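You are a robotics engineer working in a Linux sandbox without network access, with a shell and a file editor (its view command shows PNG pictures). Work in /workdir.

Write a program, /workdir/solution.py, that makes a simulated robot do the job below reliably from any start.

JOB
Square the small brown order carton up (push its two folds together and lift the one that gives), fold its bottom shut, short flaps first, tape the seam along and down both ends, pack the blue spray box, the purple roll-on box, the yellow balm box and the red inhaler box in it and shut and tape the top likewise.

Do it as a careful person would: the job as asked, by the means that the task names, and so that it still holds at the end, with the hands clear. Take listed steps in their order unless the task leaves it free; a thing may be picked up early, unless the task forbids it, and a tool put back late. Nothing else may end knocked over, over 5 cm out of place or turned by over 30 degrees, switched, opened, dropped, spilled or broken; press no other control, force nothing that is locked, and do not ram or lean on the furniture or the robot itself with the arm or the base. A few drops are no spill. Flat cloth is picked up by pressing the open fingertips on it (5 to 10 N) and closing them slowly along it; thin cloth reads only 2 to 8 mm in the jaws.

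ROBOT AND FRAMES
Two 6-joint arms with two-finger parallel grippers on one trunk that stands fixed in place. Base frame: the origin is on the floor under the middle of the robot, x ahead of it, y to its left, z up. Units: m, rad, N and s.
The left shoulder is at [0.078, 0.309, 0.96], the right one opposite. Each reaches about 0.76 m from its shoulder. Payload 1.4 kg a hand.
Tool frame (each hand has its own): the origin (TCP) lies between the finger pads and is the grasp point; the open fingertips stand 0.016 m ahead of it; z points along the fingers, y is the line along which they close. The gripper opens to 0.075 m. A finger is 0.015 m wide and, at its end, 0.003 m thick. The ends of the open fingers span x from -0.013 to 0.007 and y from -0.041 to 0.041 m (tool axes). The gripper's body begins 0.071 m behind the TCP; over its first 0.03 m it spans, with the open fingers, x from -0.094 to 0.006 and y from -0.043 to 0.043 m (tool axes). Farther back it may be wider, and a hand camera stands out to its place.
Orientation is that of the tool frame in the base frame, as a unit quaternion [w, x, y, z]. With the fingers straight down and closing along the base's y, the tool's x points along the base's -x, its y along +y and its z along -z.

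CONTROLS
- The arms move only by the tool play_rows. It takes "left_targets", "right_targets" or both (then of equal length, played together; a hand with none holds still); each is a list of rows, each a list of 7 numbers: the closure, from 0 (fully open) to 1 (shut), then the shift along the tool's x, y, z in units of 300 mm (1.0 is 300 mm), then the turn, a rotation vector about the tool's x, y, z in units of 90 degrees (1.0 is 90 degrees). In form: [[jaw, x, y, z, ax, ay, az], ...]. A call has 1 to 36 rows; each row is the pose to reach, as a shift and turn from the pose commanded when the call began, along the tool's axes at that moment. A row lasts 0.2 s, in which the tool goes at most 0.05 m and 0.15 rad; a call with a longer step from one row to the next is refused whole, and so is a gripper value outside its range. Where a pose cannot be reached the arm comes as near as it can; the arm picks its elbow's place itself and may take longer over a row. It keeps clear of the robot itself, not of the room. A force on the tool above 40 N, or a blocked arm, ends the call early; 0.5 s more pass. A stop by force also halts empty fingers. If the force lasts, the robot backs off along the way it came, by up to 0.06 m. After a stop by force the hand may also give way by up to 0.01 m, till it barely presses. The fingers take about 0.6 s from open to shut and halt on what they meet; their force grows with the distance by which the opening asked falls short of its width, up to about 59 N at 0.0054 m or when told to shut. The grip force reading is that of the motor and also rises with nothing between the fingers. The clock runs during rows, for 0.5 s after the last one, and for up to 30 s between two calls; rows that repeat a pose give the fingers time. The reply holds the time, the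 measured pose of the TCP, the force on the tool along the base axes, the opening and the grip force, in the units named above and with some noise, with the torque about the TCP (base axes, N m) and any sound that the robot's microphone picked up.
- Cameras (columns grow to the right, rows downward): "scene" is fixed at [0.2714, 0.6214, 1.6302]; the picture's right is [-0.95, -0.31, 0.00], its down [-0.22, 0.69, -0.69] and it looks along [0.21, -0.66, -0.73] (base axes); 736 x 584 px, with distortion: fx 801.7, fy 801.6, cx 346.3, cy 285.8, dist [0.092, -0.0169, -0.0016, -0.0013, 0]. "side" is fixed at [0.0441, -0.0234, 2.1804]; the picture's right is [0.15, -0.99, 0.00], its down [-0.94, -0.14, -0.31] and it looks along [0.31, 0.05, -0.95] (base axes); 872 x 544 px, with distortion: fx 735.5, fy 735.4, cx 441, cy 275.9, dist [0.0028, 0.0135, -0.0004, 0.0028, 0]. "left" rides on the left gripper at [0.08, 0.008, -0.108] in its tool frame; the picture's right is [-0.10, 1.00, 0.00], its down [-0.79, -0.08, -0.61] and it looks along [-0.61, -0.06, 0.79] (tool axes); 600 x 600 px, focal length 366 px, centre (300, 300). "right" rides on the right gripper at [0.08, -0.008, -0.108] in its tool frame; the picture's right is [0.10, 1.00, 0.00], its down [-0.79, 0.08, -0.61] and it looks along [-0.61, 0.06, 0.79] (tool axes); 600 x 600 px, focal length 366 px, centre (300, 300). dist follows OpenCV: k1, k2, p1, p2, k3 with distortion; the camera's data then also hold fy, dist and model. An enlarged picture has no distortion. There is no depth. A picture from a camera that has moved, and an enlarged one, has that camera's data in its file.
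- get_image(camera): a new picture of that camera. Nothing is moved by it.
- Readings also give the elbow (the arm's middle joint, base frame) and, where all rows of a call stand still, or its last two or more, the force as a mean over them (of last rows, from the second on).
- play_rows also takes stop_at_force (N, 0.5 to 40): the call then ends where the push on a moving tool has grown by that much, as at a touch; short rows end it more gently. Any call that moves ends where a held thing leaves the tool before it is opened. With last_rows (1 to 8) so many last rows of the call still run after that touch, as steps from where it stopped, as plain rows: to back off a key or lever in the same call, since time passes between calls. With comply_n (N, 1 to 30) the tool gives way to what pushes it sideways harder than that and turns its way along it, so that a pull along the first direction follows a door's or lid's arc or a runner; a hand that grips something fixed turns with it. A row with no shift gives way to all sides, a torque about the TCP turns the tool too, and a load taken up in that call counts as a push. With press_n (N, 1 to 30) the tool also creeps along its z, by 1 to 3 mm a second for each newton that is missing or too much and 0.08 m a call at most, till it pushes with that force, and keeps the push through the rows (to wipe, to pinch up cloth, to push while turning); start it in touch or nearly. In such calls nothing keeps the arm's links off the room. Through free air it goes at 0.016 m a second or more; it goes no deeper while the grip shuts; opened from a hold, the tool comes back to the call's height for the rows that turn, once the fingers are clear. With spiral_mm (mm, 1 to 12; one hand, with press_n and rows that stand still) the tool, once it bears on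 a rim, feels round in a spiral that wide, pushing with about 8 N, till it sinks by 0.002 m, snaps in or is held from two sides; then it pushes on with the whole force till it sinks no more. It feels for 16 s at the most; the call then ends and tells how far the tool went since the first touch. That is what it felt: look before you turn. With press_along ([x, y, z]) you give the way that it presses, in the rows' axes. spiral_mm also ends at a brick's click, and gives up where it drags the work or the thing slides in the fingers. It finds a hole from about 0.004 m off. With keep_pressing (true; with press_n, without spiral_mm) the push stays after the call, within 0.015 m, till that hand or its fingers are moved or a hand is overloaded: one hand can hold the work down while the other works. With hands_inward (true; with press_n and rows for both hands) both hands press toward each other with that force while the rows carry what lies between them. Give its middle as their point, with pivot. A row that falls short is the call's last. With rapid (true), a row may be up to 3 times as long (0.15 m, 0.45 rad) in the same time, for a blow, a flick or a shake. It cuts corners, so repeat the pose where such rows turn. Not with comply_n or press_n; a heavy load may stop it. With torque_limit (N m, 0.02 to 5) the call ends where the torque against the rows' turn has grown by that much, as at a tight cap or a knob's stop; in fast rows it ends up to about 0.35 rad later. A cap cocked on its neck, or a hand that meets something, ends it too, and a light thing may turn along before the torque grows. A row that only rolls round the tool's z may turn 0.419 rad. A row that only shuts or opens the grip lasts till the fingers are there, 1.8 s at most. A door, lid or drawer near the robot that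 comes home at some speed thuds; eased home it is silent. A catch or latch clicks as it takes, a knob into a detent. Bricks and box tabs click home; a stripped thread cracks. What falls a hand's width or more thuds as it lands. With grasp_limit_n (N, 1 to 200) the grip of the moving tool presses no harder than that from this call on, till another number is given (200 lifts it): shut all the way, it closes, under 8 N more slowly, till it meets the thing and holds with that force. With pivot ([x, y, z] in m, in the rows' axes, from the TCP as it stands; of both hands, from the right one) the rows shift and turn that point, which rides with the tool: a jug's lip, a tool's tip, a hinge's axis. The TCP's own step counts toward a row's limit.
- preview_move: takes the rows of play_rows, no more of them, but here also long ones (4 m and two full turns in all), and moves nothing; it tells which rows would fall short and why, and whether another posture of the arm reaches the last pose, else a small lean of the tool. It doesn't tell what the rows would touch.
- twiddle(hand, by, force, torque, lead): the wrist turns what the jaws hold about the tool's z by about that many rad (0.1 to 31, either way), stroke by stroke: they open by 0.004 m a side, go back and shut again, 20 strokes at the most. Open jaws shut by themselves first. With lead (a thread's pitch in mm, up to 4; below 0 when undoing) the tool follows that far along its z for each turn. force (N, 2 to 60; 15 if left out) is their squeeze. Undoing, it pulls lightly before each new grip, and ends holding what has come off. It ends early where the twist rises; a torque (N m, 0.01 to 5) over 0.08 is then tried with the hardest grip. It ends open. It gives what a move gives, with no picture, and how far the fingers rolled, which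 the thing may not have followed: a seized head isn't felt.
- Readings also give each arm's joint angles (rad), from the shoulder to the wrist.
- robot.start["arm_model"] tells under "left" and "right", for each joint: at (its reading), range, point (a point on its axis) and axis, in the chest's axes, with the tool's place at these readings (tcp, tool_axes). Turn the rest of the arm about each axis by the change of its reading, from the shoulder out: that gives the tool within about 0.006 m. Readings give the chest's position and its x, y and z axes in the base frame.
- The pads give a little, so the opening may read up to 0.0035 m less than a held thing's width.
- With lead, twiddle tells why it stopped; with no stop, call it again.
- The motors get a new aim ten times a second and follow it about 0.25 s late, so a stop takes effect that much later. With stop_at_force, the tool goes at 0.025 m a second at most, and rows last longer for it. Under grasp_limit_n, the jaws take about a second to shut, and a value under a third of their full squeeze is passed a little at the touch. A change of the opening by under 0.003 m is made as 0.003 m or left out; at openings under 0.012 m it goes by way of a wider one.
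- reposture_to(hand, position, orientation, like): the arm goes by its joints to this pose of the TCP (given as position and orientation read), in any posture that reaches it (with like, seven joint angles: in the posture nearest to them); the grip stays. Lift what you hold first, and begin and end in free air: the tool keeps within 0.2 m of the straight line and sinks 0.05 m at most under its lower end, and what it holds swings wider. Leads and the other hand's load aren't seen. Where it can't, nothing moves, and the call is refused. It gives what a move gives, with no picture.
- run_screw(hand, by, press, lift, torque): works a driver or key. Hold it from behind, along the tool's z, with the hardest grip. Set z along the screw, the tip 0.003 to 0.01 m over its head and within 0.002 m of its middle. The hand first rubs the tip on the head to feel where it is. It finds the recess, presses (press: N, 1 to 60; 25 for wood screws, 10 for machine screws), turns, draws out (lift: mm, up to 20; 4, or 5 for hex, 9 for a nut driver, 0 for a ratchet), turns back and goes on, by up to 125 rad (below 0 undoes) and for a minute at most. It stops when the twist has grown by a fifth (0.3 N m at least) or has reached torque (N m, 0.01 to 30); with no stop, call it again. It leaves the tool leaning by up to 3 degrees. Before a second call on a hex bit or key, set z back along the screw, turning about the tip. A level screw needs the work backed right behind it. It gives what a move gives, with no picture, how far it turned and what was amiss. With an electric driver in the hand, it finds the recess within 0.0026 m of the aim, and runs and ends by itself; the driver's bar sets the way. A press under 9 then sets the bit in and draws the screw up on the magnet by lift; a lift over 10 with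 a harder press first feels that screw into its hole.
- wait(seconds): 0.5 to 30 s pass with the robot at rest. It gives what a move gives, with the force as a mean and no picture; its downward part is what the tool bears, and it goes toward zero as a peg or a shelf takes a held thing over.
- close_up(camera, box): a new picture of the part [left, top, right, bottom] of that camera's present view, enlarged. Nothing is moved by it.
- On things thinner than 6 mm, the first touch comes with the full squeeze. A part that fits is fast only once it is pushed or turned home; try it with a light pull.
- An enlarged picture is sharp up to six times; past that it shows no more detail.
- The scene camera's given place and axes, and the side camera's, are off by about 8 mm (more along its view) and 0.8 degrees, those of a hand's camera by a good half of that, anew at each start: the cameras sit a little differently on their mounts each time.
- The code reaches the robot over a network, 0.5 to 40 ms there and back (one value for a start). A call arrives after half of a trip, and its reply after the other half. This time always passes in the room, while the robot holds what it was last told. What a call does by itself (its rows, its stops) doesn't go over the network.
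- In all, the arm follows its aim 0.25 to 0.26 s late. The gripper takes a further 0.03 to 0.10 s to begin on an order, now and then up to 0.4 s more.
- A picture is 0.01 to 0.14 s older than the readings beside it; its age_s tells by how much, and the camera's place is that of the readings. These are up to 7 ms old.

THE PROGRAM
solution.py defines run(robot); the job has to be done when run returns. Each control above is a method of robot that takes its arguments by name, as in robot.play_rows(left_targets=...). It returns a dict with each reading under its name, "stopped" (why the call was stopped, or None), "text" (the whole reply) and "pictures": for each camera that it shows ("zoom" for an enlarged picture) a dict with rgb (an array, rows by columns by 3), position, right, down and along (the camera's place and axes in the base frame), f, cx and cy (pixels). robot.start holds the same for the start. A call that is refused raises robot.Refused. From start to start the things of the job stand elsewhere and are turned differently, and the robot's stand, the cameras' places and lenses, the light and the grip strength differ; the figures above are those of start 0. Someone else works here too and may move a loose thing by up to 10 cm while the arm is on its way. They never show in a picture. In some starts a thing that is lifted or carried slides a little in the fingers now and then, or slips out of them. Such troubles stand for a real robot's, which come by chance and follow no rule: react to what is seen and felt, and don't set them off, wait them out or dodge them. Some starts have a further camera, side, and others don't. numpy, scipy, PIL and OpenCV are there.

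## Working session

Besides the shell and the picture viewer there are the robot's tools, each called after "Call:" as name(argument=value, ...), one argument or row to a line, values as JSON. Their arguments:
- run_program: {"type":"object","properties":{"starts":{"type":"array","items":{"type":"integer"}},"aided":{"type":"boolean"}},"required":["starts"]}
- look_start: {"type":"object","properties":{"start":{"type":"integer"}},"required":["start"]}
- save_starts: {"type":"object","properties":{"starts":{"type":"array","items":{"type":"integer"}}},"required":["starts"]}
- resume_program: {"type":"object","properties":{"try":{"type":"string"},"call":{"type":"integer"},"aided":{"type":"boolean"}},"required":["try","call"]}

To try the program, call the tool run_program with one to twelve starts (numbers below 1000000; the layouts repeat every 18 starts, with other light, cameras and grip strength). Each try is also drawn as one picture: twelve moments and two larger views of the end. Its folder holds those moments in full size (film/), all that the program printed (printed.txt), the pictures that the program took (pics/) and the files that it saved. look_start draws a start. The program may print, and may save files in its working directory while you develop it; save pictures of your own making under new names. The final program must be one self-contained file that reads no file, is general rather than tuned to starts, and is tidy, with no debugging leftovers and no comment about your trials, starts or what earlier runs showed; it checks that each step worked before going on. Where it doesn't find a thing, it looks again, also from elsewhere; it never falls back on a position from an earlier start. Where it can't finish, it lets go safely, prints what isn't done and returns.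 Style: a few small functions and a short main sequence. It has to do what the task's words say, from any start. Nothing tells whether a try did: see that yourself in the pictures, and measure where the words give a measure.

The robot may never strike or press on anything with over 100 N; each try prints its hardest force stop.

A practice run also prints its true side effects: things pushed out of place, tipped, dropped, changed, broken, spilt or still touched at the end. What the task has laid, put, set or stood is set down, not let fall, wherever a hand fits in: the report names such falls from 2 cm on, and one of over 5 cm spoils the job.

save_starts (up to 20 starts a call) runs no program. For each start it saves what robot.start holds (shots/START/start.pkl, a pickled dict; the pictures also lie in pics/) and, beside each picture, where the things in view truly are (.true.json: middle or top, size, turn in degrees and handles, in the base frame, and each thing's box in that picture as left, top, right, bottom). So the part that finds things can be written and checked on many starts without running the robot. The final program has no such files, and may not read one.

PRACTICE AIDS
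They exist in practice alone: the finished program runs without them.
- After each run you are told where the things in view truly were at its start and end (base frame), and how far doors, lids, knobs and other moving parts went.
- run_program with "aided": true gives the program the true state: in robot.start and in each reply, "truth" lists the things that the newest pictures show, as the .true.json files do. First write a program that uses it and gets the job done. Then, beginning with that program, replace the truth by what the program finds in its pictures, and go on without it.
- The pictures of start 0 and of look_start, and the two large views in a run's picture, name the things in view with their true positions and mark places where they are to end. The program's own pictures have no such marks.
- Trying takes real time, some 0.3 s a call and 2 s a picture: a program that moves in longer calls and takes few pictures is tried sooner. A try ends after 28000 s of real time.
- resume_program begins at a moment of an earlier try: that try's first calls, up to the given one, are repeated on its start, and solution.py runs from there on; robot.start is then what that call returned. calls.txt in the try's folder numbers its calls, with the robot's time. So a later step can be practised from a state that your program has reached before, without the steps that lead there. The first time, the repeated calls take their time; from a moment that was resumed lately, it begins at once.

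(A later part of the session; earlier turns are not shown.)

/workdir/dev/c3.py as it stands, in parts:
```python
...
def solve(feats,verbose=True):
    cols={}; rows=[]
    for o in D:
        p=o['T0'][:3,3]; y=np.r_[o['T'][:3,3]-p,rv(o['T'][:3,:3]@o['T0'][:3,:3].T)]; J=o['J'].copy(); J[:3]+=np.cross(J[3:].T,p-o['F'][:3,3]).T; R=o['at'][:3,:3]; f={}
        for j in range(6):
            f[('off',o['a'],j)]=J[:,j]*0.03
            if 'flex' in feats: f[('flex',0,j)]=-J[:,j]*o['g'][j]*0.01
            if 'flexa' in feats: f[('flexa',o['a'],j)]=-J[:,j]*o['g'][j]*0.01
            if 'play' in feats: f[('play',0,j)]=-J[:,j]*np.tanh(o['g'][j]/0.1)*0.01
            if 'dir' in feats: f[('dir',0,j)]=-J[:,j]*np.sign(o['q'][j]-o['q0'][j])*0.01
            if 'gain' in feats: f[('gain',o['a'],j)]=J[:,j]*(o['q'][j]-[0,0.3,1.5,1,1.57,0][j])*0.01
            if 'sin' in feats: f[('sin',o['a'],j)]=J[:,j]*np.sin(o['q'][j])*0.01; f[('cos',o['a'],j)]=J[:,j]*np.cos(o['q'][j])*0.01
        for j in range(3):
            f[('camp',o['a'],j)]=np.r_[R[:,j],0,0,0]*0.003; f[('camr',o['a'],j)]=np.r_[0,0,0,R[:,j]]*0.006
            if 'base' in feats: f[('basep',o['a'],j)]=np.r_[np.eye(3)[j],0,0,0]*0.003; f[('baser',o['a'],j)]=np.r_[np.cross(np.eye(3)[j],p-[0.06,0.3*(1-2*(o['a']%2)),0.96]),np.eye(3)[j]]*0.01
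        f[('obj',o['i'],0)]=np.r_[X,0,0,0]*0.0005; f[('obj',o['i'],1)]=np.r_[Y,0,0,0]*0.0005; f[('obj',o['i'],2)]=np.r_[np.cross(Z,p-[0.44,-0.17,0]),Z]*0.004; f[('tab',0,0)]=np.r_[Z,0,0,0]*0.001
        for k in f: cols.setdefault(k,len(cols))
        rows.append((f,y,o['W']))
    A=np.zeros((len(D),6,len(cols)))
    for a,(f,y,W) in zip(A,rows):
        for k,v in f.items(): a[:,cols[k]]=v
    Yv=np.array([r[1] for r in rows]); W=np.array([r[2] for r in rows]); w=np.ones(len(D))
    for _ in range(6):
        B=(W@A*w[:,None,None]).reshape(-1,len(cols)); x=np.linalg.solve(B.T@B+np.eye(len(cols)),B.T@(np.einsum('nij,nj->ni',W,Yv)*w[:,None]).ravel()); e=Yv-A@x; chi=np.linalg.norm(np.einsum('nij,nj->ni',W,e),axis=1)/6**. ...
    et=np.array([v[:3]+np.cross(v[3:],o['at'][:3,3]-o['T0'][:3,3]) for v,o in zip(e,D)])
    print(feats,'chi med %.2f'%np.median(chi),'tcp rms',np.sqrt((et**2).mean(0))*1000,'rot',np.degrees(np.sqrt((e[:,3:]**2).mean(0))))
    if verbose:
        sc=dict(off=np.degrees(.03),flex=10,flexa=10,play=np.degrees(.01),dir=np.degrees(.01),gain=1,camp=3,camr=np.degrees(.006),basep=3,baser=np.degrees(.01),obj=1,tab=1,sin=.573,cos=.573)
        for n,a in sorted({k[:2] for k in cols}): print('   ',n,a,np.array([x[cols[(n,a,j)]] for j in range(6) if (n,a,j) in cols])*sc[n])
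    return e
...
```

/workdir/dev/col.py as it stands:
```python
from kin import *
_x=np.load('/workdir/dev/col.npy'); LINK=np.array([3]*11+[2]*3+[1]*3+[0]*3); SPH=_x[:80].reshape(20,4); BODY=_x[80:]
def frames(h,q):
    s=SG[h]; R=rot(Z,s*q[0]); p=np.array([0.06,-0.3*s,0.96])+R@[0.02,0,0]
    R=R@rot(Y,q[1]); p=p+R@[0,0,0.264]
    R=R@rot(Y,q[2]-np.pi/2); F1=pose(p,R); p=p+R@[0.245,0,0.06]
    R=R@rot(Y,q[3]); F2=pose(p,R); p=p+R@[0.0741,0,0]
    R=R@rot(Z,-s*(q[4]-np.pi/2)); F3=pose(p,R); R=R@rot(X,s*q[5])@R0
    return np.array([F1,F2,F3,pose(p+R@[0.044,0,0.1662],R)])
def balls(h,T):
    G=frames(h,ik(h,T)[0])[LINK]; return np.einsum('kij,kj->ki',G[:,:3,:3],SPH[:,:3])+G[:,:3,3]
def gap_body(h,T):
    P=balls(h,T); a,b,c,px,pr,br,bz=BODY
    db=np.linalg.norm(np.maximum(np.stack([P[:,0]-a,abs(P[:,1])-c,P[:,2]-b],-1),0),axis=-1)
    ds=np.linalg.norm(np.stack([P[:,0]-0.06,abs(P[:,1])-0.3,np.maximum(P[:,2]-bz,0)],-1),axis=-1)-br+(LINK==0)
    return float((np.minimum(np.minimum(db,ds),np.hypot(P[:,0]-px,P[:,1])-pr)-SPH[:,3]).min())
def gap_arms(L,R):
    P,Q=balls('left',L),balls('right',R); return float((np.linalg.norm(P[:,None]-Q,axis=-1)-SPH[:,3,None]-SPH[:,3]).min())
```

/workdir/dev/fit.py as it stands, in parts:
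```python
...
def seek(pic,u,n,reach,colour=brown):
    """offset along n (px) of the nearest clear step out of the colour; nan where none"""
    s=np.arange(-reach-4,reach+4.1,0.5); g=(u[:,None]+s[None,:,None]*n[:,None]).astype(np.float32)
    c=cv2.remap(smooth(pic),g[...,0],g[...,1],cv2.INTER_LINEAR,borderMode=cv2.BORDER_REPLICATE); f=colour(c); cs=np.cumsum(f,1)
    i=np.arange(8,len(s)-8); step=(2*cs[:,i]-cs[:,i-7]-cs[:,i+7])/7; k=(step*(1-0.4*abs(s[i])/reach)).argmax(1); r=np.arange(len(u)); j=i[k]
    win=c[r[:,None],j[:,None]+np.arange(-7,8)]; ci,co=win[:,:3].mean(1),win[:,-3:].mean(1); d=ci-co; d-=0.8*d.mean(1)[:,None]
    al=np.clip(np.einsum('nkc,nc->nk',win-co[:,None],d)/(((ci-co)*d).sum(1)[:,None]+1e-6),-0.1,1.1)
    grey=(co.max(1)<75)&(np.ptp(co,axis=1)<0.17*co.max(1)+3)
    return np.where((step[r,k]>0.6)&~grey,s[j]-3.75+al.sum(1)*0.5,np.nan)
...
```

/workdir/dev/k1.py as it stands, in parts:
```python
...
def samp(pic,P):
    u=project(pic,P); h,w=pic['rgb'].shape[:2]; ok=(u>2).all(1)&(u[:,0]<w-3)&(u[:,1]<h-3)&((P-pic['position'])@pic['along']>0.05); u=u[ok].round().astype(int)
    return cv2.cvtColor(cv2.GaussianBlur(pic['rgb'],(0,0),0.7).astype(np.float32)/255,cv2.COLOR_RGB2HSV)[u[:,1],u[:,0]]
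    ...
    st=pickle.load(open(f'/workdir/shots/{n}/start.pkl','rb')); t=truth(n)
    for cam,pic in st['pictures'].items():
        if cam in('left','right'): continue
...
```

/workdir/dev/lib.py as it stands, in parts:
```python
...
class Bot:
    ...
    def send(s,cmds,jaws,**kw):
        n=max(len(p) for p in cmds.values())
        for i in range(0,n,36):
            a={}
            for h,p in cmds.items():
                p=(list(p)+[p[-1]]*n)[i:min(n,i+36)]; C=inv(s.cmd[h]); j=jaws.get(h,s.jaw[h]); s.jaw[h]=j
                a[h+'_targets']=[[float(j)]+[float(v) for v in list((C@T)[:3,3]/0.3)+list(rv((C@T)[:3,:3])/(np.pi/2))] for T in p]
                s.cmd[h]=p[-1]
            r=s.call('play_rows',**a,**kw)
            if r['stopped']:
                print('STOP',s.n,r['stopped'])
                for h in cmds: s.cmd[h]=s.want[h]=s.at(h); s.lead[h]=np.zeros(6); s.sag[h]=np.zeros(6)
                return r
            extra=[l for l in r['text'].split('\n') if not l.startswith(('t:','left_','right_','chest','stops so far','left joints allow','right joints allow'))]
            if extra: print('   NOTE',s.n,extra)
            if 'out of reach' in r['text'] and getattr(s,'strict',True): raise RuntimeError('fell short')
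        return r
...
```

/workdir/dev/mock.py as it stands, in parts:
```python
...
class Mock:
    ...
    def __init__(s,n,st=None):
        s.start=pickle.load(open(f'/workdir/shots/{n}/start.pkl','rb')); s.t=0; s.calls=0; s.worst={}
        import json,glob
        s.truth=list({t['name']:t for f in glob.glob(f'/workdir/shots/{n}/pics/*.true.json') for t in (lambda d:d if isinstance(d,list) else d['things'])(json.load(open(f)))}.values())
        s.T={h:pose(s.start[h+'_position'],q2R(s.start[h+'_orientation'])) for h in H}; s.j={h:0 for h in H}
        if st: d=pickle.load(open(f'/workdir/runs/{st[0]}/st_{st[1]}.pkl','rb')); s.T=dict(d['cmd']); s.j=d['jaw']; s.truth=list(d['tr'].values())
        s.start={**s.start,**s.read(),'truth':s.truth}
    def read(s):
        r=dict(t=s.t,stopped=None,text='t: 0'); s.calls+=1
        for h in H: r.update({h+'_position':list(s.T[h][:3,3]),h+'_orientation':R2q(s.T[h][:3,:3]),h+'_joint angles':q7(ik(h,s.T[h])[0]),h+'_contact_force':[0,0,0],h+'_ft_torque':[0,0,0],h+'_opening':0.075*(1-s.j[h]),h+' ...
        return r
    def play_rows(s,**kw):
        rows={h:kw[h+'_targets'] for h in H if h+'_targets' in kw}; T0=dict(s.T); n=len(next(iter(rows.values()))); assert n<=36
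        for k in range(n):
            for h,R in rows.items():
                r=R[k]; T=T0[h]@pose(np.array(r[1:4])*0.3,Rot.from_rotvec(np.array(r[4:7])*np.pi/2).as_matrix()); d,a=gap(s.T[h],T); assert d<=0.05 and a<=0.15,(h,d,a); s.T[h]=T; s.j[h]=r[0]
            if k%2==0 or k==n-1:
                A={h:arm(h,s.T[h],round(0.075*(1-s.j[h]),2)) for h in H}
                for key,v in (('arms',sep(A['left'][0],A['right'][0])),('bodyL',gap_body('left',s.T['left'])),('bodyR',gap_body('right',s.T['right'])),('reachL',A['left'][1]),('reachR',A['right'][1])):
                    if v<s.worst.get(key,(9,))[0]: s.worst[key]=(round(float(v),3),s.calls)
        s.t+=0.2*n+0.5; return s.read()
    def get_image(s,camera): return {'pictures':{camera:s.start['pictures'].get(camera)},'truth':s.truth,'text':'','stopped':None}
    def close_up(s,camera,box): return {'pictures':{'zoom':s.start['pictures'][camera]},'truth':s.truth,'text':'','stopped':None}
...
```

View /workdir/v/a.png

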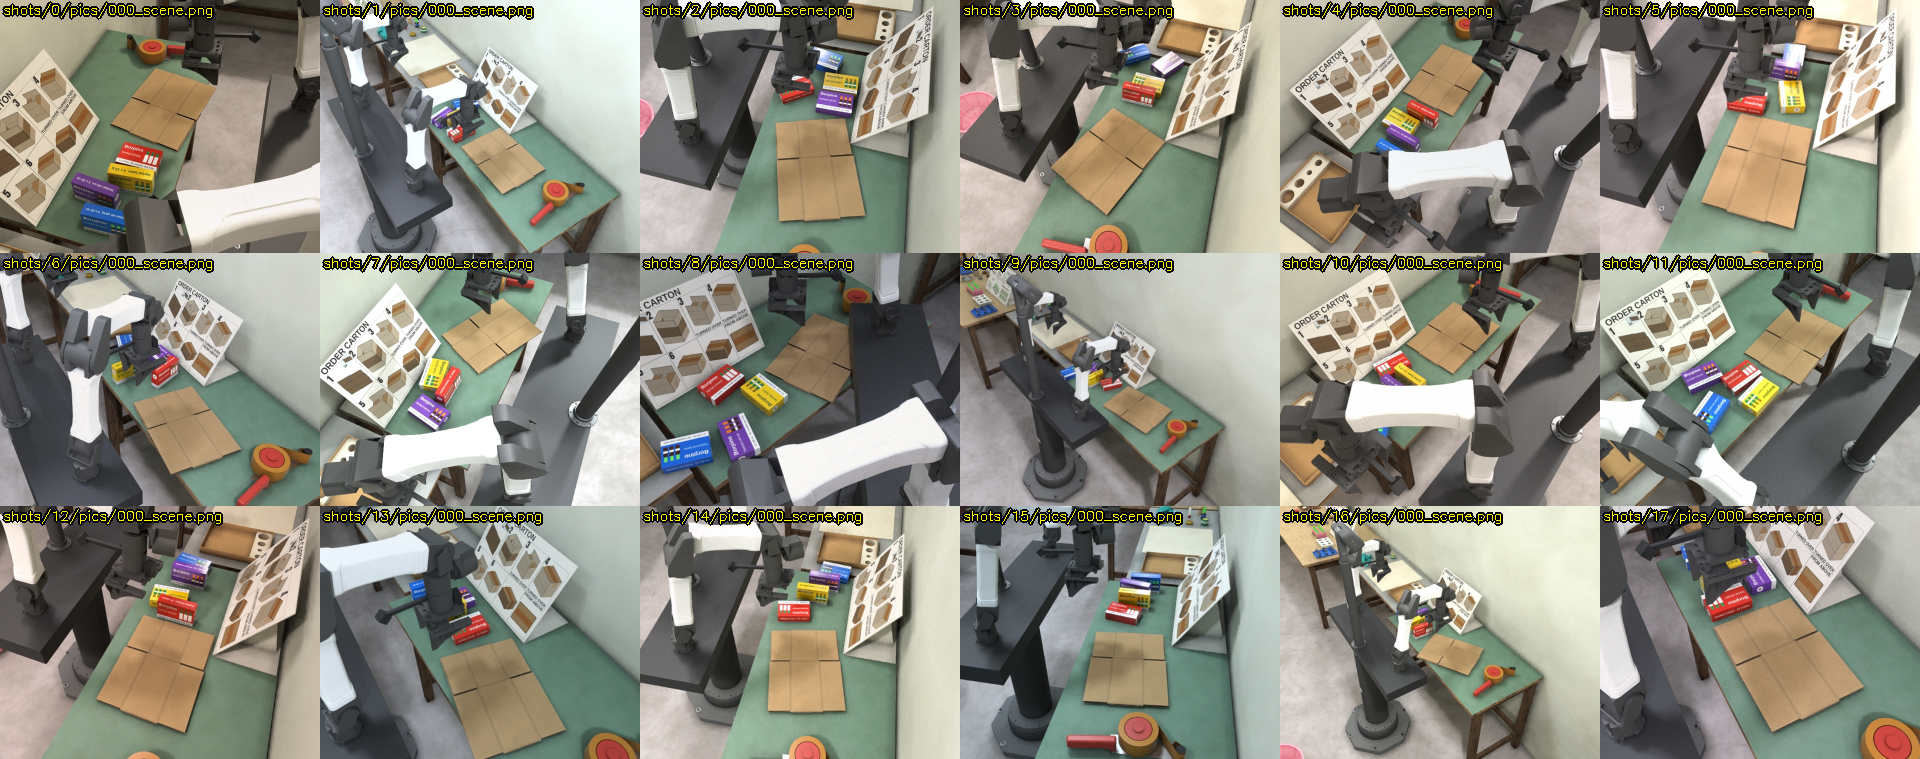

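```bash
cd /workdir; cat dev/solid.py | head -24; python3 -c "
import numpy as np;np.set_printoptions(precision=3,suppress=True);x=np.load('dev/col.npy');print(x[:80].reshape(20,4),x[80:])"; ls runs/056_start3; tail -3 runs/056_start3/calls.txt | cut -c1-200; cat tools/sheet.py
```

```text
from col import *
from scipy.spatial import ConvexHull
import itertools
def box(x,y,z): return np.array(list(itertools.product(x,y,z)),float)
def finger(s,op):
    P=np.array([[0.006,0,0.016],[-0.006,0,0.016],[0.006,0.003,0.016],[-0.006,0.003,0.016],[0.006,0,-0.07],[0.006,0.022,-0.055],[0.006,0.022,-0.07],[-0.094,0,-0.05],[-0.094,0.022,-0.055],[-0.094,0,-0.07],[-0.094,0.022,-0.07]]); P[:,1]=s*(P[:,1]+op/2); return P
def cyl(c,ax,r,l):
    ax=np.asarray(ax,float); e1=unit(np.cross(ax,[0.3,0.5,0.7])); e2=np.cross(ax,e1); a=np.arange(8)*np.pi/4
    return np.array([np.asarray(c)+s*l/2*ax+r*(np.cos(t)*e1+np.sin(t)*e2) for s in (-1,1) for t in a])
def prep(P):
    h=ConvexHull(P); pts=[]
    for f in h.simplices:
        n=int(max(2,np.ceil(np.ptp(P[f],axis=0).max()/0.012)))
        pts+=[(i*P[f[0]]+j*P[f[1]]+(n-i-j)*P[f[2]])/n for i in range(n+1) for j in range(n+1-i)]
    pts=np.array(pts); _,k=np.unique((pts/0.008).round(),axis=0,return_index=True)
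    return np.r_[P,pts[k]],np.unique(h.equations.round(5),axis=0)
_c={}
def parts(op):
    if op not in _c: _c[op]=[(3,*prep(finger(1,op))),(3,*prep(finger(-1,op))),(3,*prep(box((-0.094,0.006),(-0.045,0.045),(-0.1,-0.071)))),(3,*prep(cyl([-0.044,0,-0.135],Z,0.032,0.08))),(3,*prep(box((-0.02,0.097),(-0.015,0.015),(-0.125,-0.1)))),
        (2,*prep(cyl([0,0,0],X,0.034,0.08))),(1,*prep(cyl([0.074,0,0.065],Z,0.034,0.07))),(1,*prep(box((-0.03,0.08),(-0.035,0.035),(-0.03,0.06)))),(0,*prep(box((0,0.245),(-0.03,0.03),(0.03,0.09))))]
    return _c[op]
def solid(h,T,op=0.0):
    F=frames(h,ik(h,T)[0]); return [(P@F[l,:3,:3].T+F[l,:3,3],np.c_[E[:,:3]@F[l,:3,:3].T,E[:,3]-E[:,:3]@F[l,:3,:3].T@F[l,:3,3]]) for l,P,E in parts(op)]
def body(P,T=np.eye(4)):
[[-0.012  0.048 -0.004  0.005]
 [-0.012 -0.052  0.013  0.   ]
 [-0.035  0.016 -0.059 -0.014]
 [-0.045 -0.021 -0.052 -0.006]
 [-0.091  0.058 -0.061  0.006]
 [-0.092 -0.042 -0.065  0.009]
 [-0.074  0.006 -0.124  0.005]
 [ 0.092  0.005 -0.116  0.006]
 [ 0.032  0.008 -0.13   0.001]
 [-0.005  0.056 -0.09   0.001]
 [-0.013 -0.06  -0.06   0.002]
 [-0.032  0.002  0.023  0.019]
 [ 0.025 -0.019 -0.031  0.002]
 [ 0.025 -0.024  0.028  0.008]
 [ 0.079  0.005  0.088  0.025]
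 [ 0.101  0.003 -0.011  0.009]
 [ 0.002 -0.022  0.003  0.013]
 [ 0.194 -0.001  0.057 -0.001]
 [ 0.102  0.027  0.055  0.024]
 [ 0.054 -0.006  0.063  0.028]] [ 0.168  0.862  0.504 -0.032  0.022  0.06   0.969]
calls.txt
film
film.png
my_a.pkl
my_a.png
my_b.pkl
my_b.png
my_c.pkl
my_c.png
my_d.pkl
my_d.png
my_l.pkl
my_l.png
pics
printed.txt
solution.py
st_x.pkl
328 788.7 s play_rows
329 788.8 s close_up
330 788.8 s get_image
import sys, cv2, numpy as np
def sheet(paths, out, cols=3, w=600, labels=None):
    ims=[]
    for i,p in enumerate(paths):
        im=cv2.imread(p) if isinstance(p,str) else p
        if im is None: im=np.zeros((100,100,3),np.uint8)
        h=int(im.shape[0]*w/im.shape[1]); im=cv2.resize(im,(w,h),interpolation=cv2.INTER_AREA)
        lab=labels[i] if labels else (p[-28:] if isinstance(p,str) else str(i))
        cv2.putText(im,lab,(3,14),cv2.FONT_HERSHEY_SIMPLEX,0.45,(0,0,0),3); cv2.putText(im,lab,(3,14),cv2.FONT_HERSHEY_SIMPLEX,0.45,(0,255,255),1)
        ims.append(im)
    H=max(i.shape[0] for i in ims)
    rows=(len(ims)+cols-1)//cols
    S=np.zeros((rows*H,cols*w,3),np.uint8)
    for k,im in enumerate(ims):
        r,c=divmod(k,cols); S[r*H:r*H+im.shape[0],c*w:(c+1)*w]=im
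    cv2.imwrite(out,S)
if __name__=='__main__':
    sheet(sys.argv[4:],sys.argv[1],int(sys.argv[2]),int(sys.argv[3]))
```

```bash
mkdir -p /workdir/src; cd /workdir; cat > src/p1_geometry.py <<'E'
"""Erects an order carton, tapes its bottom, packs four boxes and tapes its top.

Lengths are in metres, forces in newtons, joint angles in radians and all other angles in
degrees. A pose is a 4 x 4 matrix in the base frame. A shape is a set of blocks, given as
(poses, half sizes).
"""
import itertools

import cv2
import numpy as np
from scipy.optimize import least_squares
from scipy.spatial.transform import Rotation

X, Y, Z = np.eye(3)
TABLE = 0.74


class Trouble(Exception):
    """A step did not work."""


def check(condition, complaint):
    if not condition:
        raise Trouble(complaint)


# ---------------------------------------------------------------------------- geometry

def unit(v):
    return np.asarray(v, float) / np.linalg.norm(v)


def wrap(angle, period=360):
    return (angle + period / 2) % period - period / 2


def way(heading):
    return np.array([np.cos(np.radians(heading)), np.sin(np.radians(heading)), 0])


def heading_of(v):
    return np.degrees(np.arctan2(v[1], v[0]))


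def rotation(vector):
    return cv2.Rodrigues(np.asarray(vector, float))[0]


def rotation_vector(R):
    return Rotation.from_matrix(R[:3, :3]).as_rotvec()


def turn(axis, angle):
    return rotation(unit(axis) * np.radians(angle))


def pose(position, R=np.eye(3)):
    T = np.eye(4)
    T[:3, :3], T[:3, 3] = R, position
    return T


def inverse(T):
    return pose(-T[:3, :3].T @ T[:3, 3], T[:3, :3].T)


def at(T, points):
    return np.asarray(points, float) @ T[:3, :3].T + T[:3, 3]


def shifted(T, shift):
    return pose(T[:3, 3] + shift, T[:3, :3])


def turned(T, axis, angle, about):
    R = turn(axis, angle)
    return pose(about + R @ (T[:3, 3] - about), R @ T[:3, :3])


def nudged(T, x):
    """T shifted by x[:3] and turned by the rotation vector x[3:], in the outer frame's axes."""
    return pose(T[:3, 3] + x[:3], rotation(x[3:6]) @ T[:3, :3])


def difference(A, B):
    """The nudge that leads from A to B."""
    return np.r_[B[:3, 3] - A[:3, 3], rotation_vector(B[:3, :3] @ A[:3, :3].T)]


def steps_between(A, B, length, angle):
    d = difference(A, B)
    return max(np.linalg.norm(d[:3]) / length, np.degrees(np.linalg.norm(d[3:])) / angle)


def line(A, B, count):
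    d = difference(A, B)
    return [nudged(A, d * (k + 1) / count) for k in range(count)]


def pointing(z, y):
    """The rotation whose z axis is z and whose y axis is nearest to y."""
    z = unit(z)
    y = unit(y - z * (y @ z))
    return np.column_stack([np.cross(y, z), y, z])


def facing(heading, pitch, roll=0):
    """A tool that points along heading, pitch below level, with its camera underneath."""
    return turn(Z, heading) @ turn(Y, 90 + pitch) @ turn(Z, roll)


def blocks(*parts):
    """A shape from (pose, size) pairs."""
    return np.array([T for T, _ in parts]), np.array([size for _, size in parts], float) / 2


def moved(shape, T):
    return T @ shape[0], shape[1]


def joined(shapes):
    return tuple(np.concatenate(part) for part in zip(*shapes))


def within(shape, points):
    """Points in the frame of each block."""
    offsets = np.asarray(points)[..., None, :] - shape[0][:, :3, 3]
    return sum(offsets[..., k, None] * shape[0][:, k, :3] for k in range(3))


def gap_to_shape(balls, shape):
    beyond = np.abs(within(shape, balls[..., :3])) - shape[1]
    distance = np.linalg.norm(np.maximum(beyond, 0), axis=-1) + np.minimum(beyond.max(-1), 0)
    return (distance.min(-1) - balls[..., 3]).min(-1)


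def gap_to_balls(balls, others):
    a, b = balls[..., :3], others[..., :3]
    squares = (a * a).sum(-1)[..., None] + (b * b).sum(-1)[..., None, :] - 2 * a @ b.swapaxes(-1, -2)
    return (np.sqrt(np.maximum(squares, 0)) - balls[..., 3:] - others[..., None, :, 3]).min((-1, -2))


def chain(first, last, count):
    """A row of balls, each as x, y, z, radius."""
    return np.linspace(first, last, count)


E
cat > src/p2_arm.py <<'E'
# ---------------------------------------------------------------------------- the arms

JOINT_LOW = np.array([-2.583, -1.536, 0.035, -1.536, 0.035, -2.059])
JOINT_HIGH = np.array([3.019, 2.059, 3.054, 1.536, 3.106, 2.059])
STIFFNESS = np.array([80, 80, 80, 10, 10, 10])
FRICTION = np.array([0.006, 0.020, 0.017, 0.013, 0.013, 0.013])    # angle by which a joint trails
DROOP = np.array([0, 0.002, 0.004, 0, 0, 0])
BACKLASH = np.radians([0.09, 0.09, 0.03, 0.17, 0.22, 0.25])
UPPER_ARM, FOREARM, WRIST = 0.264, np.array([0.245, 0, 0.06]), 0.0741
FLANGE_TO_TOOL = pose([0.1662, 0, -0.044], turn(Y, 90))
OPEN = 0.075
TIP = 0.016 * Z
TRUNK = blocks((pose([0.02, 0, 0.82]), (0.3, 0.92, 0.11)), (pose([-0.03, 0, 1.3]), (0.08, 0.08, 1)),
               (pose([0.06, 0.3, 0.92]), (0.11, 0.11, 0.11)),
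               (pose([0.06, -0.3, 0.92]), (0.11, 0.11, 0.11)))
LINK_BALLS = (chain([0, 0, 0.12, 0.042], [0, 0, UPPER_ARM, 0.042], 4),
              chain([0.03, 0, 0.05, 0.04], [0.23, 0, 0.06, 0.034], 7),
              np.array([[0, 0, 0, 0.04], [0.05, 0, 0.03, 0.04], [0.074, 0, 0.07, 0.038]]),
              chain([-0.015, 0, 0, 0.038], [0.015, 0, 0, 0.038], 2))


def hand_balls(opening):
    balls = [chain([-0.044, 0, -0.11, 0.035], [-0.044, 0, -0.14, 0.035], 2),
             chain([0, 0, -0.112, 0.015], [0.06, 0, -0.112, 0.013], 4), [[0.082, 0, -0.112, 0.02]]]
    for side in (-1, 1):
        near, far = side * (opening / 2 + 0.002), side * (opening / 2 + 0.012)
        balls += [chain([0, near, 0.012, 0.005], [-0.006, far, -0.055, 0.013], 6),
                  chain([-0.016, near, -0.003, 0.006], [-0.082, far, -0.06, 0.013], 5),
                  chain([-0.075, side * 0.028, -0.086, 0.021], [-0.012, side * 0.028, -0.086, 0.021], 3)]
    return np.concatenate(balls)


def tip_at(point, R, offset=TIP):
    """The tool pose that puts the fingertips, or another point of the tool, at point."""
    return pose(point - R @ offset, R)


def hinge(axis, angle, offset):
    T = np.zeros(np.shape(angle) + (4, 4))
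    i, j = (axis + 1) % 3, (axis + 2) % 3
    T[..., axis, axis] = T[..., 3, 3] = 1
    T[..., i, i] = T[..., j, j] = np.cos(angle)
    T[..., j, i], T[..., i, j] = np.sin(angle), -np.sin(angle)
    T[..., :3, 3] = offset
    return T


class Arm:
    """An arm's geometry, calibration and present orders. Joints and poses are the true ones."""

    def __init__(self, bot, name):
        self.bot, self.name = bot, name
        self.side = 1 if name == 'right' else -1
        self.shoulder = np.array([0.06, -0.3 * self.side, 0.96])
        self.lens = pose([0.08, -0.008 * self.side, -0.108], pointing(
            [-0.61, 0.06 * self.side, 0.79], np.array([-0.79, 0.08 * self.side, -0.61])))
        self.calibrate(np.zeros(18))
        self.opening, self.cargo = OPEN, np.zeros((0, 4))
        self.weight = self.push = (np.zeros(3), TIP)
        self.restart()

    def calibrate(self, errors):
        """Errors of the six joints, of the arm's foot and of the camera's mount."""
        self.offsets = errors[:6]
        self.foot = nudged(pose(self.shoulder), errors[6:12]) @ pose(-self.shoulder)
        self.mount = nudged(self.lens, errors[12:])

    def restart(self):
        """Takes the place where the arm is as the one it was told."""
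        position, (w, x, y, z) = self.reading('position'), self.reading('orientation')
        self.command = pose(position, Rotation.from_quat([x, y, z, w]).as_matrix())
        self.lead, self.trim = np.zeros(6), np.zeros(6)
        self.aim = self.joints

    def reading(self, what):
        return np.array(self.bot.readings[self.name + '_' + what])

    @property
    def encoders(self):
        return np.delete(self.reading('joint angles'), 2) - BACKLASH * self.lead / FRICTION

    @property
    def joints(self):
        return self.encoders + self.offsets

    @property
    def place(self):
        return self.tool(self.joints)

    @property
    def goal(self):
        return self.tool(self.aim)

    def links(self, q):
        q = np.moveaxis(np.asarray(q), -1, 0)
        upper = hinge(2, self.side * q[0], self.shoulder) @ hinge(1, q[1], 0.02 * X)
        fore = upper @ hinge(1, q[2] - np.pi / 2, UPPER_ARM * Z)
        wrist = fore @ hinge(1, q[3], FOREARM)
        flange = wrist @ hinge(2, self.side * (np.pi / 2 - q[4]), WRIST * X)
        return upper, fore, wrist, flange, flange @ hinge(0, self.side * q[5], 0) @ FLANGE_TO_TOOL

    def tool(self, q):
        return self.foot @ self.links(q)[-1]

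    def solve(self, T):
        """The joints for one pose or many, and how far they are from their limits."""
        F = inverse(self.foot) @ np.asarray(T) @ inverse(FLANGE_TO_TOOL)
        x, y, z = np.moveaxis(F[..., :3, 3] - self.shoulder, -1, 0)
        azimuth = np.arctan2(y, x)
        M = hinge(2, -azimuth, 0) @ F
        pitch, roll = np.arctan2(-M[..., 2, 0], M[..., 0, 0]), np.arctan2(-M[..., 1, 2], M[..., 1, 1])
        out, up = np.hypot(x, y) - 0.02 - WRIST * np.cos(pitch), z + WRIST * np.sin(pitch)
        a, b, span = UPPER_ARM, np.linalg.norm(FOREARM), np.hypot(out, up)
        bend = np.arccos(np.clip((span ** 2 - a * a - b * b) / (2 * a * b), -1, 1))
        lift = np.arctan2(out, up) - np.arctan2(b * np.sin(bend), a + b * np.cos(bend))
        elbow = bend + np.arctan2(FOREARM[2], FOREARM[0])
        q = np.stack([self.side * azimuth, lift, elbow, wrap(pitch - lift - elbow + np.pi / 2, 2 * np.pi),
                      np.pi / 2 - self.side * np.arcsin(np.clip(M[..., 1, 0], -1, 1)), self.side * roll], -1)
        room = np.minimum(q - self.offsets - JOINT_LOW, JOINT_HIGH - q + self.offsets).min(-1)
        return q, np.minimum(room, (a + b - span - 0.003) * 10)

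    def jacobian(self, q):
        T = self.tool(q + np.r_[np.zeros((1, 6)), 1e-5 * np.eye(6)])
        spin = T[1:, :3, :3] @ T[0, :3, :3].T
        return np.c_[T[1:, :3, 3] - T[0, :3, 3], spin[:, [2, 0, 1], [1, 2, 0]]].T / 1e-5

    def balls(self, q, opening=None):
        hand = np.r_[hand_balls(self.opening if opening is None else opening), self.cargo]
        parts = [np.concatenate([local[:, :3] @ F[..., :3, :3].swapaxes(-1, -2) + F[..., None, :3, 3],
                                 np.broadcast_to(local[:, 3:], F.shape[:-2] + (len(local), 1))], -1)
                 for local, F in zip(LINK_BALLS + (hand,), self.foot @ np.array(self.links(q)))]
        return np.concatenate(parts, -2)

    def clearance(self, q, ignore=(), opening=None, alone=False):
        """The distance to the nearest thing whose name is not in ignore."""
        balls = self.balls(q, opening)
        shapes = [shape for name, shape in self.bot.obstacles.items() if name not in ignore]
        gap = gap_to_shape(balls, joined(shapes + [TRUNK]))
        other = self.bot.left if self.side > 0 else self.bot.right
        return gap if alone else np.minimum(gap, gap_to_balls(balls, other.balls(other.aim)))

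    def order(self, q):
        """The pose to command for the joints q, with friction and loads allowed for."""
        self.lead = np.clip(self.lead + 4 * (q - self.aim), -FRICTION, FRICTION)
        self.aim, R = q, self.tool(q)[:3, :3]
        wrench = sum(np.r_[force, np.cross(R @ point, force)] for force, point in (self.weight, self.push))
        told = (q - self.offsets + self.lead * (1 + BACKLASH / FRICTION) - DROOP + self.trim
                + self.jacobian(q).T @ wrench / STIFFNESS)
        told[2] = max(told[2], 0.32)
        return self.links(np.clip(told, JOINT_LOW + 0.005, JOINT_HIGH - 0.005))[-1]

    def correct(self, ignore=()):
        """Adds what the arm is short of its goal to its orders, except along the given ways."""
        J = self.jacobian(self.aim)
        miss = J @ (self.aim - self.joints)
        for direction in ignore:
            miss[:3] -= (miss[:3] @ direction) * direction
        short = np.linalg.solve(J, miss)
        short[np.abs(short) < 0.002] = 0
        back = short * self.lead < 0
        self.trim += np.where(back, 0.4, 0.8) * short
        self.trim *= min(1, 0.05 / max(np.linalg.norm(J[:3] @ self.trim), 1e-9))
        self.lead = np.where(back, np.sign(short) * FRICTION * 0.8, self.lead)
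        return np.linalg.norm(miss[:3])

    def move(self, *poses, **how):
        self.bot.move({self: poses}, **how)

    def move_by(self, shift, **how):
        self.move(shifted(self.goal, shift), **how)

    def settle(self, **how):
        self.bot.settle(self, **how)

    def press(self, force, *poses, point=TIP, **how):
        """Builds up a push on point of the tool, while it goes through the poses."""
        self.bot.move({self: poses}, pushes={self: (force, point)}, **how)

    def set_jaws(self, opening, **how):
        self.opening = opening
        self.bot.send({self: [self.command]}, **how)

    def travel(self, T, opening=None, ignore=()):
        """Goes to T by a way round all known things."""
        goal, room = self.solve(T)
        check(room > -0.01, 'the %s arm cannot reach a pose' % self.name)
        self.opening = self.opening if opening is None else opening
        self.trim, self.push = np.zeros(6), (np.zeros(3), TIP)
        orders = []
        for q in route(lambda q: self.clearance(q, ignore), self.aim, goal):
            count = int(np.abs(q - self.aim).max() / 0.1) + 1
            orders += [self.order(step) for step in np.linspace(self.aim, q, count + 1)[1:]]
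        self.bot.send({self: orders})


def route(clearance, start, goal, margin=0.025):
    """Waypoints in joint space from start to goal, by way of up to two random postures."""
    ends = np.array([start, goal])
    tight = clearance(ends) - 0.003

    def free(a, b):
        q = np.linspace(a, b, int(np.abs(b - a).max() / 0.04) + 2)
        needed = (tight + 0.06 * np.abs(q[:, None] - ends).max(-1)).min(-1)
        return (clearance(q) > np.minimum(needed, margin)).all()

    def length(*path):
        return np.linalg.norm(np.diff([start, *path, goal], axis=0) * [2, 2, 2, 1, 1, 0.5], axis=1).sum()

    if free(start, goal):
        return [goal]
    random = np.random.default_rng(0)
    for spread in (0.15, 0.25, 0.35, 0.5, 0.5, 0.7):
        vias = start + random.uniform(-0.2, 1.2, (80, 1)).clip(0, 1) * (goal - start)
        vias = np.clip(vias + random.normal(0, spread, vias.shape), JOINT_LOW + 0.15, JOINT_HIGH - 0.15)
        vias = sorted(vias[(clearance(vias) > margin) & (vias[:, 2] > 0.5)], key=length)
        firsts, lasts = [], []
        for q in vias:
            ways = free(start, q), free(q, goal)
            if all(ways):
                return [q, goal]
            firsts += [q] * int(ways[0])
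            lasts += [q] * int(ways[1])
        for a, b in sorted(itertools.product(firsts, lasts), key=lambda pair: length(*pair))[:60]:
            if free(a, b):
                return [a, b, goal]
    raise Trouble('there is no free way for an arm')


class Bot:
    """Both arms, the cameras and what is known of the things around."""

    def __init__(self, robot):
        self.robot, self.readings = robot, robot.start
        self.arms = self.left, self.right = Arm(self, 'left'), Arm(self, 'right')
        self.obstacles, self.places, self.heard = {}, {}, []
        self.fixed = {name: View(picture) for name, picture in robot.start['pictures'].items()
                      if name not in ('left', 'right')}
        self.tints = {}

    def send(self, orders, **options):
        """Plays commanded poses, given as equally long lists by arm."""
        paths = {arm: [arm.command] for arm in orders}
        for poses in zip(*orders.values()):
            count = int(max(steps_between(paths[arm][-1], T, 0.048, 8.3) for arm, T in zip(orders, poses))) + 1
            for arm, T in zip(orders, poses):
                paths[arm] += line(paths[arm][-1], T, count)
        for first in range(1, len(next(iter(paths.values()))), 36):
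            rows = {}
            for arm, path in paths.items():
                local = inverse(arm.command) @ np.array(path[first:first + 36])
                rows[arm.name + '_targets'] = [
                    [1 - arm.opening / OPEN] + (T[:3, 3] / 0.3).tolist()
                    + (rotation_vector(T) / (np.pi / 2)).tolist() for T in local]
                arm.command = path[first:first + 36][-1]
            self.take(self.robot.play_rows(**rows, **options), orders)

    def take(self, reply, arms=()):
        self.readings = reply
        self.heard += [text for text in reply['text'].splitlines() if text.startswith('heard')]
        if reply['stopped'] or 'out of reach' in reply['text']:
            for arm in arms:
                arm.push = (np.zeros(3), TIP)
                arm.restart()
            raise Trouble('a move ended early: %s' % (reply['stopped'] or 'out of reach'))

    def wait(self, seconds):
        self.take(self.robot.wait(seconds=seconds))

    def move(self, paths, step=0.025, angle=6, pushes=None, opening=None):
        """Moves hands together in straight lines through their poses; pushes grow on the way."""
        legs = max(1, *map(len, paths.values()))
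        stops = {arm: ([arm.goal, *poses] + [(arm.goal, *poses)[-1]] * legs)[:legs + 1]
                 for arm, poses in paths.items()}
        counts = [int(max(steps_between(T[k], T[k + 1], step, angle) for T in stops.values())) + (3 if pushes else 1)
                  for k in range(legs)]
        plans = {arm: arm.solve(sum((line(T[k], T[k + 1], counts[k]) for k in range(legs)), []))
                 for arm, T in stops.items()}
        for arm, (_, room) in plans.items():
            check(room.min() > -0.04, 'the %s arm cannot follow a path' % arm.name)
        orders = {}
        for arm, (joints, _) in plans.items():
            force, point = (pushes or {}).get(arm, arm.push)
            arm.opening = arm.opening if opening is None else opening
            orders[arm] = []
            for q, present in zip(joints, np.linspace(arm.push[0], force, len(joints) + 1)[1:]):
                arm.push = (present, point)
                orders[arm].append(arm.order(q))
        self.send(orders)

    def settle(self, *arms, ignore=(), rounds=3, tolerance=0.0015):
        for _ in range(rounds):
            before = [(arm.lead, arm.trim.copy()) for arm in arms]
            if max([arm.correct(ignore) for arm in arms]) < tolerance:
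                for arm, (lead, trim) in zip(arms, before):
                    arm.lead, arm.trim = lead, trim
                return
            self.send({arm: [arm.order(arm.aim)] for arm in arms})

    def look(self, arm):
        picture = self.robot.get_image(camera=arm.name)['pictures'][arm.name]
        return self.view(picture, arm.name, arm.place @ arm.mount)

    def look_fixed(self, target=None, radius=0.2):
        """Views of the fixed cameras, enlarged around target if there is one."""
        views = []
        for name, whole in self.fixed.items():
            if target is None:
                picture = self.robot.get_image(camera=name)['pictures'][name]
            else:
                size = np.array(whole.rgb.shape[1::-1])
                reach = radius * whole.focus[0] / np.linalg.norm(whole.place[:3, 3] - target)
                half = size / 2 * np.clip(2 * reach / size[1], 1 / 6, 0.99)
                middle = np.clip(whole.project(target), half, size - half)
                box = np.r_[middle - half, middle + half].astype(int).tolist()
                picture = self.robot.close_up(camera=name, box=box)['pictures']['zoom']
            views.append(self.view(picture, name, whole.place @ inverse(whole.stated) @ View(picture).stated))
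        return views

    def view(self, picture, camera, place):
        blockers = np.concatenate([arm.balls(arm.joints)[:-len(arm.cargo) or None] for arm in self.arms])
        return View(picture, camera, place, blockers, self.tints.get(camera, 1))


E
cat > src/p3_vision.py <<'E'
# ---------------------------------------------------------------------------- seeing

# hue, half width of hue, least and most saturation, least brightness
COLOURS = {'brown': (32, 11, 0.24, 0.68, 0.12), 'orange': (31, 10, 0.53, 2, 0.2),
           'green': (140, 45, 0.13, 0.5, 0.1), 'white': (0, 200, -1, 0.17, 0.55),
           'blue': (217, 18, 0.3, 2, 0.15), 'purple': (272, 22, 0.25, 2, 0.12),
           'yellow': (53, 9, 0.42, 2, 0.2), 'red': (3, 13, 0.42, 2, 0.15), 'dark': (0, 200, -1, 0.2, -1)}


def ramp(value, low, high):
    return np.clip((value - low) / (high - low), 0, 1)


class View:
    """A picture, the true place of its camera and the balls of the arms that hide things in it."""

    def __init__(self, picture, camera=None, place=None, blockers=np.zeros((0, 4)), tint=1):
        axes = np.column_stack([picture['right'], picture['down'], picture['along']])
        self.stated = pose(picture['position'], Rotation.from_matrix(axes).as_matrix())
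        self.camera, self.place = camera, self.stated if place is None else place
        self.focus = np.array([picture['f'], picture.get('fy', picture['f'])])
        self.centre = np.array([picture['cx'], picture['cy']]) - 0.5
        self.distortion = picture.get('dist', np.zeros(5))
        self.rgb = cv2.GaussianBlur((picture['rgb'] / tint).astype(np.float32), (0, 0), 0.7)
        self.blockers = np.c_[at(inverse(self.place), blockers[:, :3]), blockers[:, 3]]
        self.masks = {}

    def project(self, points, place=None):
        """Pixels of points; those that the camera cannot see land far outside the picture."""
        local = at(inverse(self.place if place is None else place), points)
        x, y = np.moveaxis(local[..., :2] / np.maximum(local[..., 2:], 1e-3), -1, 0)
        r = x * x + y * y
        k1, k2, p1, p2, k3 = self.distortion
        gain = np.where(r < 1.5, 1 + r * (k1 + r * (k2 + r * k3)), 10)
        return np.stack([x * gain + 2 * p1 * x * y + p2 * (r + 2 * x * x),
                         y * gain + 2 * p2 * x * y + p1 * (r + 2 * y * y)], -1) * self.focus + self.centre

    def shows(self, points, border=5):
        pixels = self.project(points)
        inside = ((pixels > border) & (pixels < np.array(self.rgb.shape[1::-1]) - border)).all(-1)
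        local = at(inverse(self.place), points)
        distance = np.linalg.norm(local, axis=-1, keepdims=True)
        centres, radii = self.blockers[:, :3], self.blockers[:, 3]
        along = local / distance @ centres.T
        hidden = ((centres ** 2).sum(1) - along ** 2 < radii ** 2) & (along > 0.05) & (along < distance)
        return inside & (local[..., 2] > 0.03) & ~hidden.any(-1)

    def mask(self, *colours):
        """How much each pixel has one of the colours, from 0 to 1."""
        if colours not in self.masks:
            hue, saturation, value = cv2.split(cv2.cvtColor(self.rgb / 255, cv2.COLOR_RGB2HSV))
            self.masks[colours] = np.max([
                ramp(np.abs(wrap(hue - middle)), width + 2, width - 2) * ramp(value, dim - 0.03, dim + 0.03)
                * ramp(saturation, low - 0.03, low + 0.03) * ramp(saturation, high + 0.03, high - 0.03)
                * (value < 0.3 if name == 'dark' else 1)
                for name in colours for middle, width, low, high, dim in [COLOURS[name]]], 0).astype(np.float32)
        return self.masks[colours]

    def sample(self, image, pixels):
        grid = pixels.reshape(len(pixels), -1, 2).astype(np.float32)
        found = cv2.remap(image, grid[..., 0], grid[..., 1], cv2.INTER_LINEAR, borderMode=cv2.BORDER_REPLICATE)
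        return found.reshape(pixels.shape[:-1] + image.shape[2:])

    def share(self, points, *colours):
        """The mean of a mask over those points that are in view, and how many they are."""
        points = points[self.shows(points)]
        return (self.sample(self.mask(*colours), self.project(points)).mean() if len(points) else 0), len(points)


def edge_points(halves, spacing):
    """Points along the edges of blocks: the block, the place in it and the edge's axis."""
    found = []
    for k, half in enumerate(halves):
        for axis, signs in itertools.product(range(3), itertools.product((-1, 1), repeat=2)):
            count = int(2 * half[axis] / spacing)
            if count > 1:
                points = np.tile(np.insert(signs, axis, 0) * half, (count, 1))
                points[:, axis] = np.linspace(-1, 1, count) * (half[axis] - spacing * 0.7)
                found.append(np.c_[np.full(count, k), points, np.full(count, axis)])
    found = np.concatenate(found)
    return found[:, 0].astype(int), found[:, 1:4], found[:, 4].astype(int)


def on_blocks(shape, block, local):
    return shape[0][block, :3, 3] + np.einsum('nij,nj->ni', shape[0][block, :3, :3], local)


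def first_hit(shape, origin, rays):
    """Where each ray first meets the shape, in lengths of the ray; infinite where it misses."""
    start = within(shape, origin)
    along = within(shape, origin + rays) - start + 1e-12
    a, b = (-shape[1] - start) / along, (shape[1] - start) / along
    near, far = np.minimum(a, b).max(-1), np.maximum(a, b).min(-1)
    return np.where((near < far) & (far > 0), near, np.inf).min(-1)


def outline(shape, view, place, others=None, spacing=0.006):
    """Points on a shape's silhouette: block, place in it, pixel and outward normal in the picture."""
    block, local, axis = edge_points(shape[1], spacing)
    points, eye = on_blocks(shape, block, local), place[:3, 3]
    keep = view.shows(at(view.place @ inverse(place), points))
    block, local, axis, points = block[keep], local[keep], axis[keep], points[keep]
    rays = points - eye
    normals = np.cross(shape[0][block, :3, axis], rays)
    normals /= np.linalg.norm(normals, axis=1, keepdims=True) + 1e-12
    normals *= np.sign(((points - shape[0][block, :3, 3]) * normals).sum(1, keepdims=True))
    pixel = np.linalg.norm(rays, axis=1, keepdims=True) / view.focus[0]
    keep = np.isinf(first_hit(shape, eye, rays + 0.0002 * normals))
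    keep &= np.isinf(first_hit(shape, eye, rays + 3 * pixel * normals))
    if others is not None:
        keep &= first_hit(others, eye, rays) > 1
    outward = normals[keep] @ place[:3, :2]
    outward /= np.linalg.norm(outward, axis=1, keepdims=True) + 1e-12
    return block[keep], local[keep], view.project(points[keep], place), outward


def seek_edges(view, pixels, outward, reach, colours):
    """How far out from each pixel the colours end, to a fraction of a pixel; NaN where they do not."""
    if not len(pixels):
        return np.zeros(0)
    span = np.arange(-reach - 4, reach + 4.1, 0.5)
    grid = pixels[:, None] + span[:, None] * outward[:, None]
    sums = np.cumsum(view.sample(view.mask(*colours), grid), 1)
    inner, rows = np.arange(8, len(span) - 8), np.arange(len(pixels))
    drop = (2 * sums[:, inner] - sums[:, inner - 7] - sums[:, inner + 7]) / 7
    best = (drop * (1 - 0.4 * np.abs(span[inner]) / reach)).argmax(1)
    window = view.sample(view.rgb, grid[rows[:, None], inner[best][:, None] + np.arange(-7, 8)])
    inside, outside = window[:, :3].mean(1), window[:, -3:].mean(1)
    contrast = inside - outside - 0.8 * (inside - outside).mean(1, keepdims=True)
    blend = np.einsum('nkc,nc->nk', window - outside[:, None], contrast)
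    blend /= ((inside - outside) * contrast).sum(1, keepdims=True) + 1e-6
    gripper = (outside.max(1) < 75) & (np.ptp(outside, axis=1) < 0.17 * outside.max(1) + 3)
    offset = span[inner[best]] - 3.75 + np.clip(blend, -0.1, 1.1).sum(1) / 2
    return np.where((drop[rows, best] > 0.6) & ~gripper, offset, np.nan)


class Fit:
    """Fits a model, which gives a shape for its parameters, to silhouettes in views.

    Each view may be nudged too, by about slack. The parameters stay within about spread of
    guess. Afterwards quality is the share of the silhouette that lies on an edge.
    """

    def __init__(self, model, guess, spread, views, colours, reach=0.02, others=None,
                 slack=(0.001, 0.003), spacing=0.006):
        self.model, self.views, self.size = model, views, len(guess)
        start = np.r_[guess, np.zeros(6 * len(views))]
        scale = np.r_[spread, np.tile(np.repeat(slack, 3), len(views))]
        middle = model(start[:self.size])[0][:, :3, 3].mean(0)
        self.pixel = [np.linalg.norm(view.place[:3, 3] - middle) / view.focus[0] for view in views]
        x = start.copy()
        for width in [reach * 0.6 ** k for k in range(12) if reach * 0.6 ** k > 0.003] + [0.002, 0.002]:
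            total, precision = self.match(x, width, colours, others, spacing)
            for _ in range(3):
                misses, J = self.linearised(x, scale)
                weights = 1 / (1 + (2 * misses / precision) ** 2) / precision ** 2
                normal = J.T @ (J * weights[:, None]) + np.eye(len(x))
                x = x - scale * np.linalg.solve(normal, J.T @ (weights * misses) + (x - start) / scale)
        self.x, self.places = x[:self.size], self.unpack(x)[1]
        self.covariance = np.linalg.inv(normal) * np.outer(scale, scale)
        self.doubt = np.sqrt(np.diag(self.covariance))[:self.size]
        self.support = int((np.abs(misses) < precision).sum())
        self.quality = self.support / max(total, 1)

    def unpack(self, x):
        nudges = x[self.size:].reshape(-1, 6)
        return self.model(x[:self.size]), [nudged(view.place, n) for view, n in zip(self.views, nudges)]

    def match(self, x, width, colours, others, spacing):
        shape, places = self.unpack(x)
        self.edges, total, precision = [], 0, []
        for view, place, pixel in zip(self.views, places, self.pixel):
            block, local, pixels, outward = outline(shape, view, place, others, spacing)
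            reach = int(np.clip(width / pixel, 3, 70))
            offset = seek_edges(view, pixels, outward, reach, colours)
            ok = ~np.isnan(offset)
            self.edges.append((block[ok], local[ok], (pixels + offset[:, None] * outward)[ok], outward[ok]))
            total, precision = total + len(ok), precision + [reach / 2] * ok.sum()
        return total, np.array(precision)

    def misses(self, shape, k, place):
        block, local, pixels, outward = self.edges[k]
        return ((self.views[k].project(on_blocks(shape, block, local), place) - pixels) * outward).sum(1)

    def linearised(self, x, scale):
        shape, places = self.unpack(x)
        steps = 1e-3 * np.diag(scale)
        shapes = [self.model((x + step)[:self.size]) for step in steps[:self.size]]
        misses, parts = [], []
        for k, place in enumerate(places):
            misses.append(self.misses(shape, k, place))
            parts.append(np.zeros((len(misses[k]), len(x))))
            for j, other in enumerate(shapes):
                parts[k][:, j] = self.misses(other, k, place) - misses[k]
            first = self.size + 6 * k
            for j in range(first, first + 6):
                parts[k][:, j] = self.misses(shape, k, nudged(place, steps[j, first:first + 6])) - misses[k]
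        return np.concatenate(misses), np.concatenate(parts) / 1e-3


class Map:
    """A grid over the workplace, on which views are laid together."""

    CELL = 0.005

    def __init__(self, middle=(0.42, -0.1), radius=(0.52, 0.85)):
        x, y = (np.arange(m - r, m + r, self.CELL) for m, r in zip(middle, radius))
        self.points = np.stack(np.meshgrid(x, y, [0.0], indexing='ij'), -1)[:, :, 0]

    def colour(self, views, colours, heights):
        """The mean of a mask over all views and heights that see each cell; 0 where none does."""
        total = seen = 0
        for view, height in itertools.product(views, heights):
            points = self.points + (TABLE + height) * Z
            shown = view.shows(points[::2, ::2]).repeat(2, 0).repeat(2, 1)[:len(points), :points.shape[1]]
            total = total + shown * view.sample(view.mask(*colours), view.project(points))
            seen = seen + shown
        return total / (seen + 0.3)

    def cover(self, values, size, heading):
        """The mean of values over a rectangle, for each place of its middle."""
        count = int(np.hypot(*size[:2]) / 2 / self.CELL) + 1
        cells = (np.indices((2 * count + 1,) * 2).transpose(1, 2, 0) - count) * self.CELL
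        beyond = np.abs(cells @ turn(Z, heading)[:2, :2]) - np.array(size[:2]) / 2
        kernel = ramp(beyond.max(-1), self.CELL / 2, -self.CELL / 2)
        return cv2.filter2D(values.astype(np.float32), -1, kernel / kernel.sum(), borderType=cv2.BORDER_CONSTANT)

    def search(self, values, size, headings=range(-90, 90, 6)):
        """The rectangle that covers the highest values: their mean and its x, y and heading."""
        scores = np.array([self.cover(values, size, heading) for heading in headings])
        k, i, j = np.unravel_index(scores.argmax(), scores.shape)
        return scores[k, i, j], np.r_[self.points[i, j, :2], headings[k]]


def locate(views, colours, size, grid=None, headings=range(-90, 90, 6)):
    """Roughly where a block of this colour and size stands on the table."""
    grid = grid or Map()
    heights = size[2] * (np.array([0.2, 0.5, 0.9]) if size[2] > 0.02 else np.ones(1))
    values = grid.colour(views, colours, heights) - grid.colour(views, ('green',), heights)
    return grid.search(values, size, headings)


E
```

```text
(no output)
```

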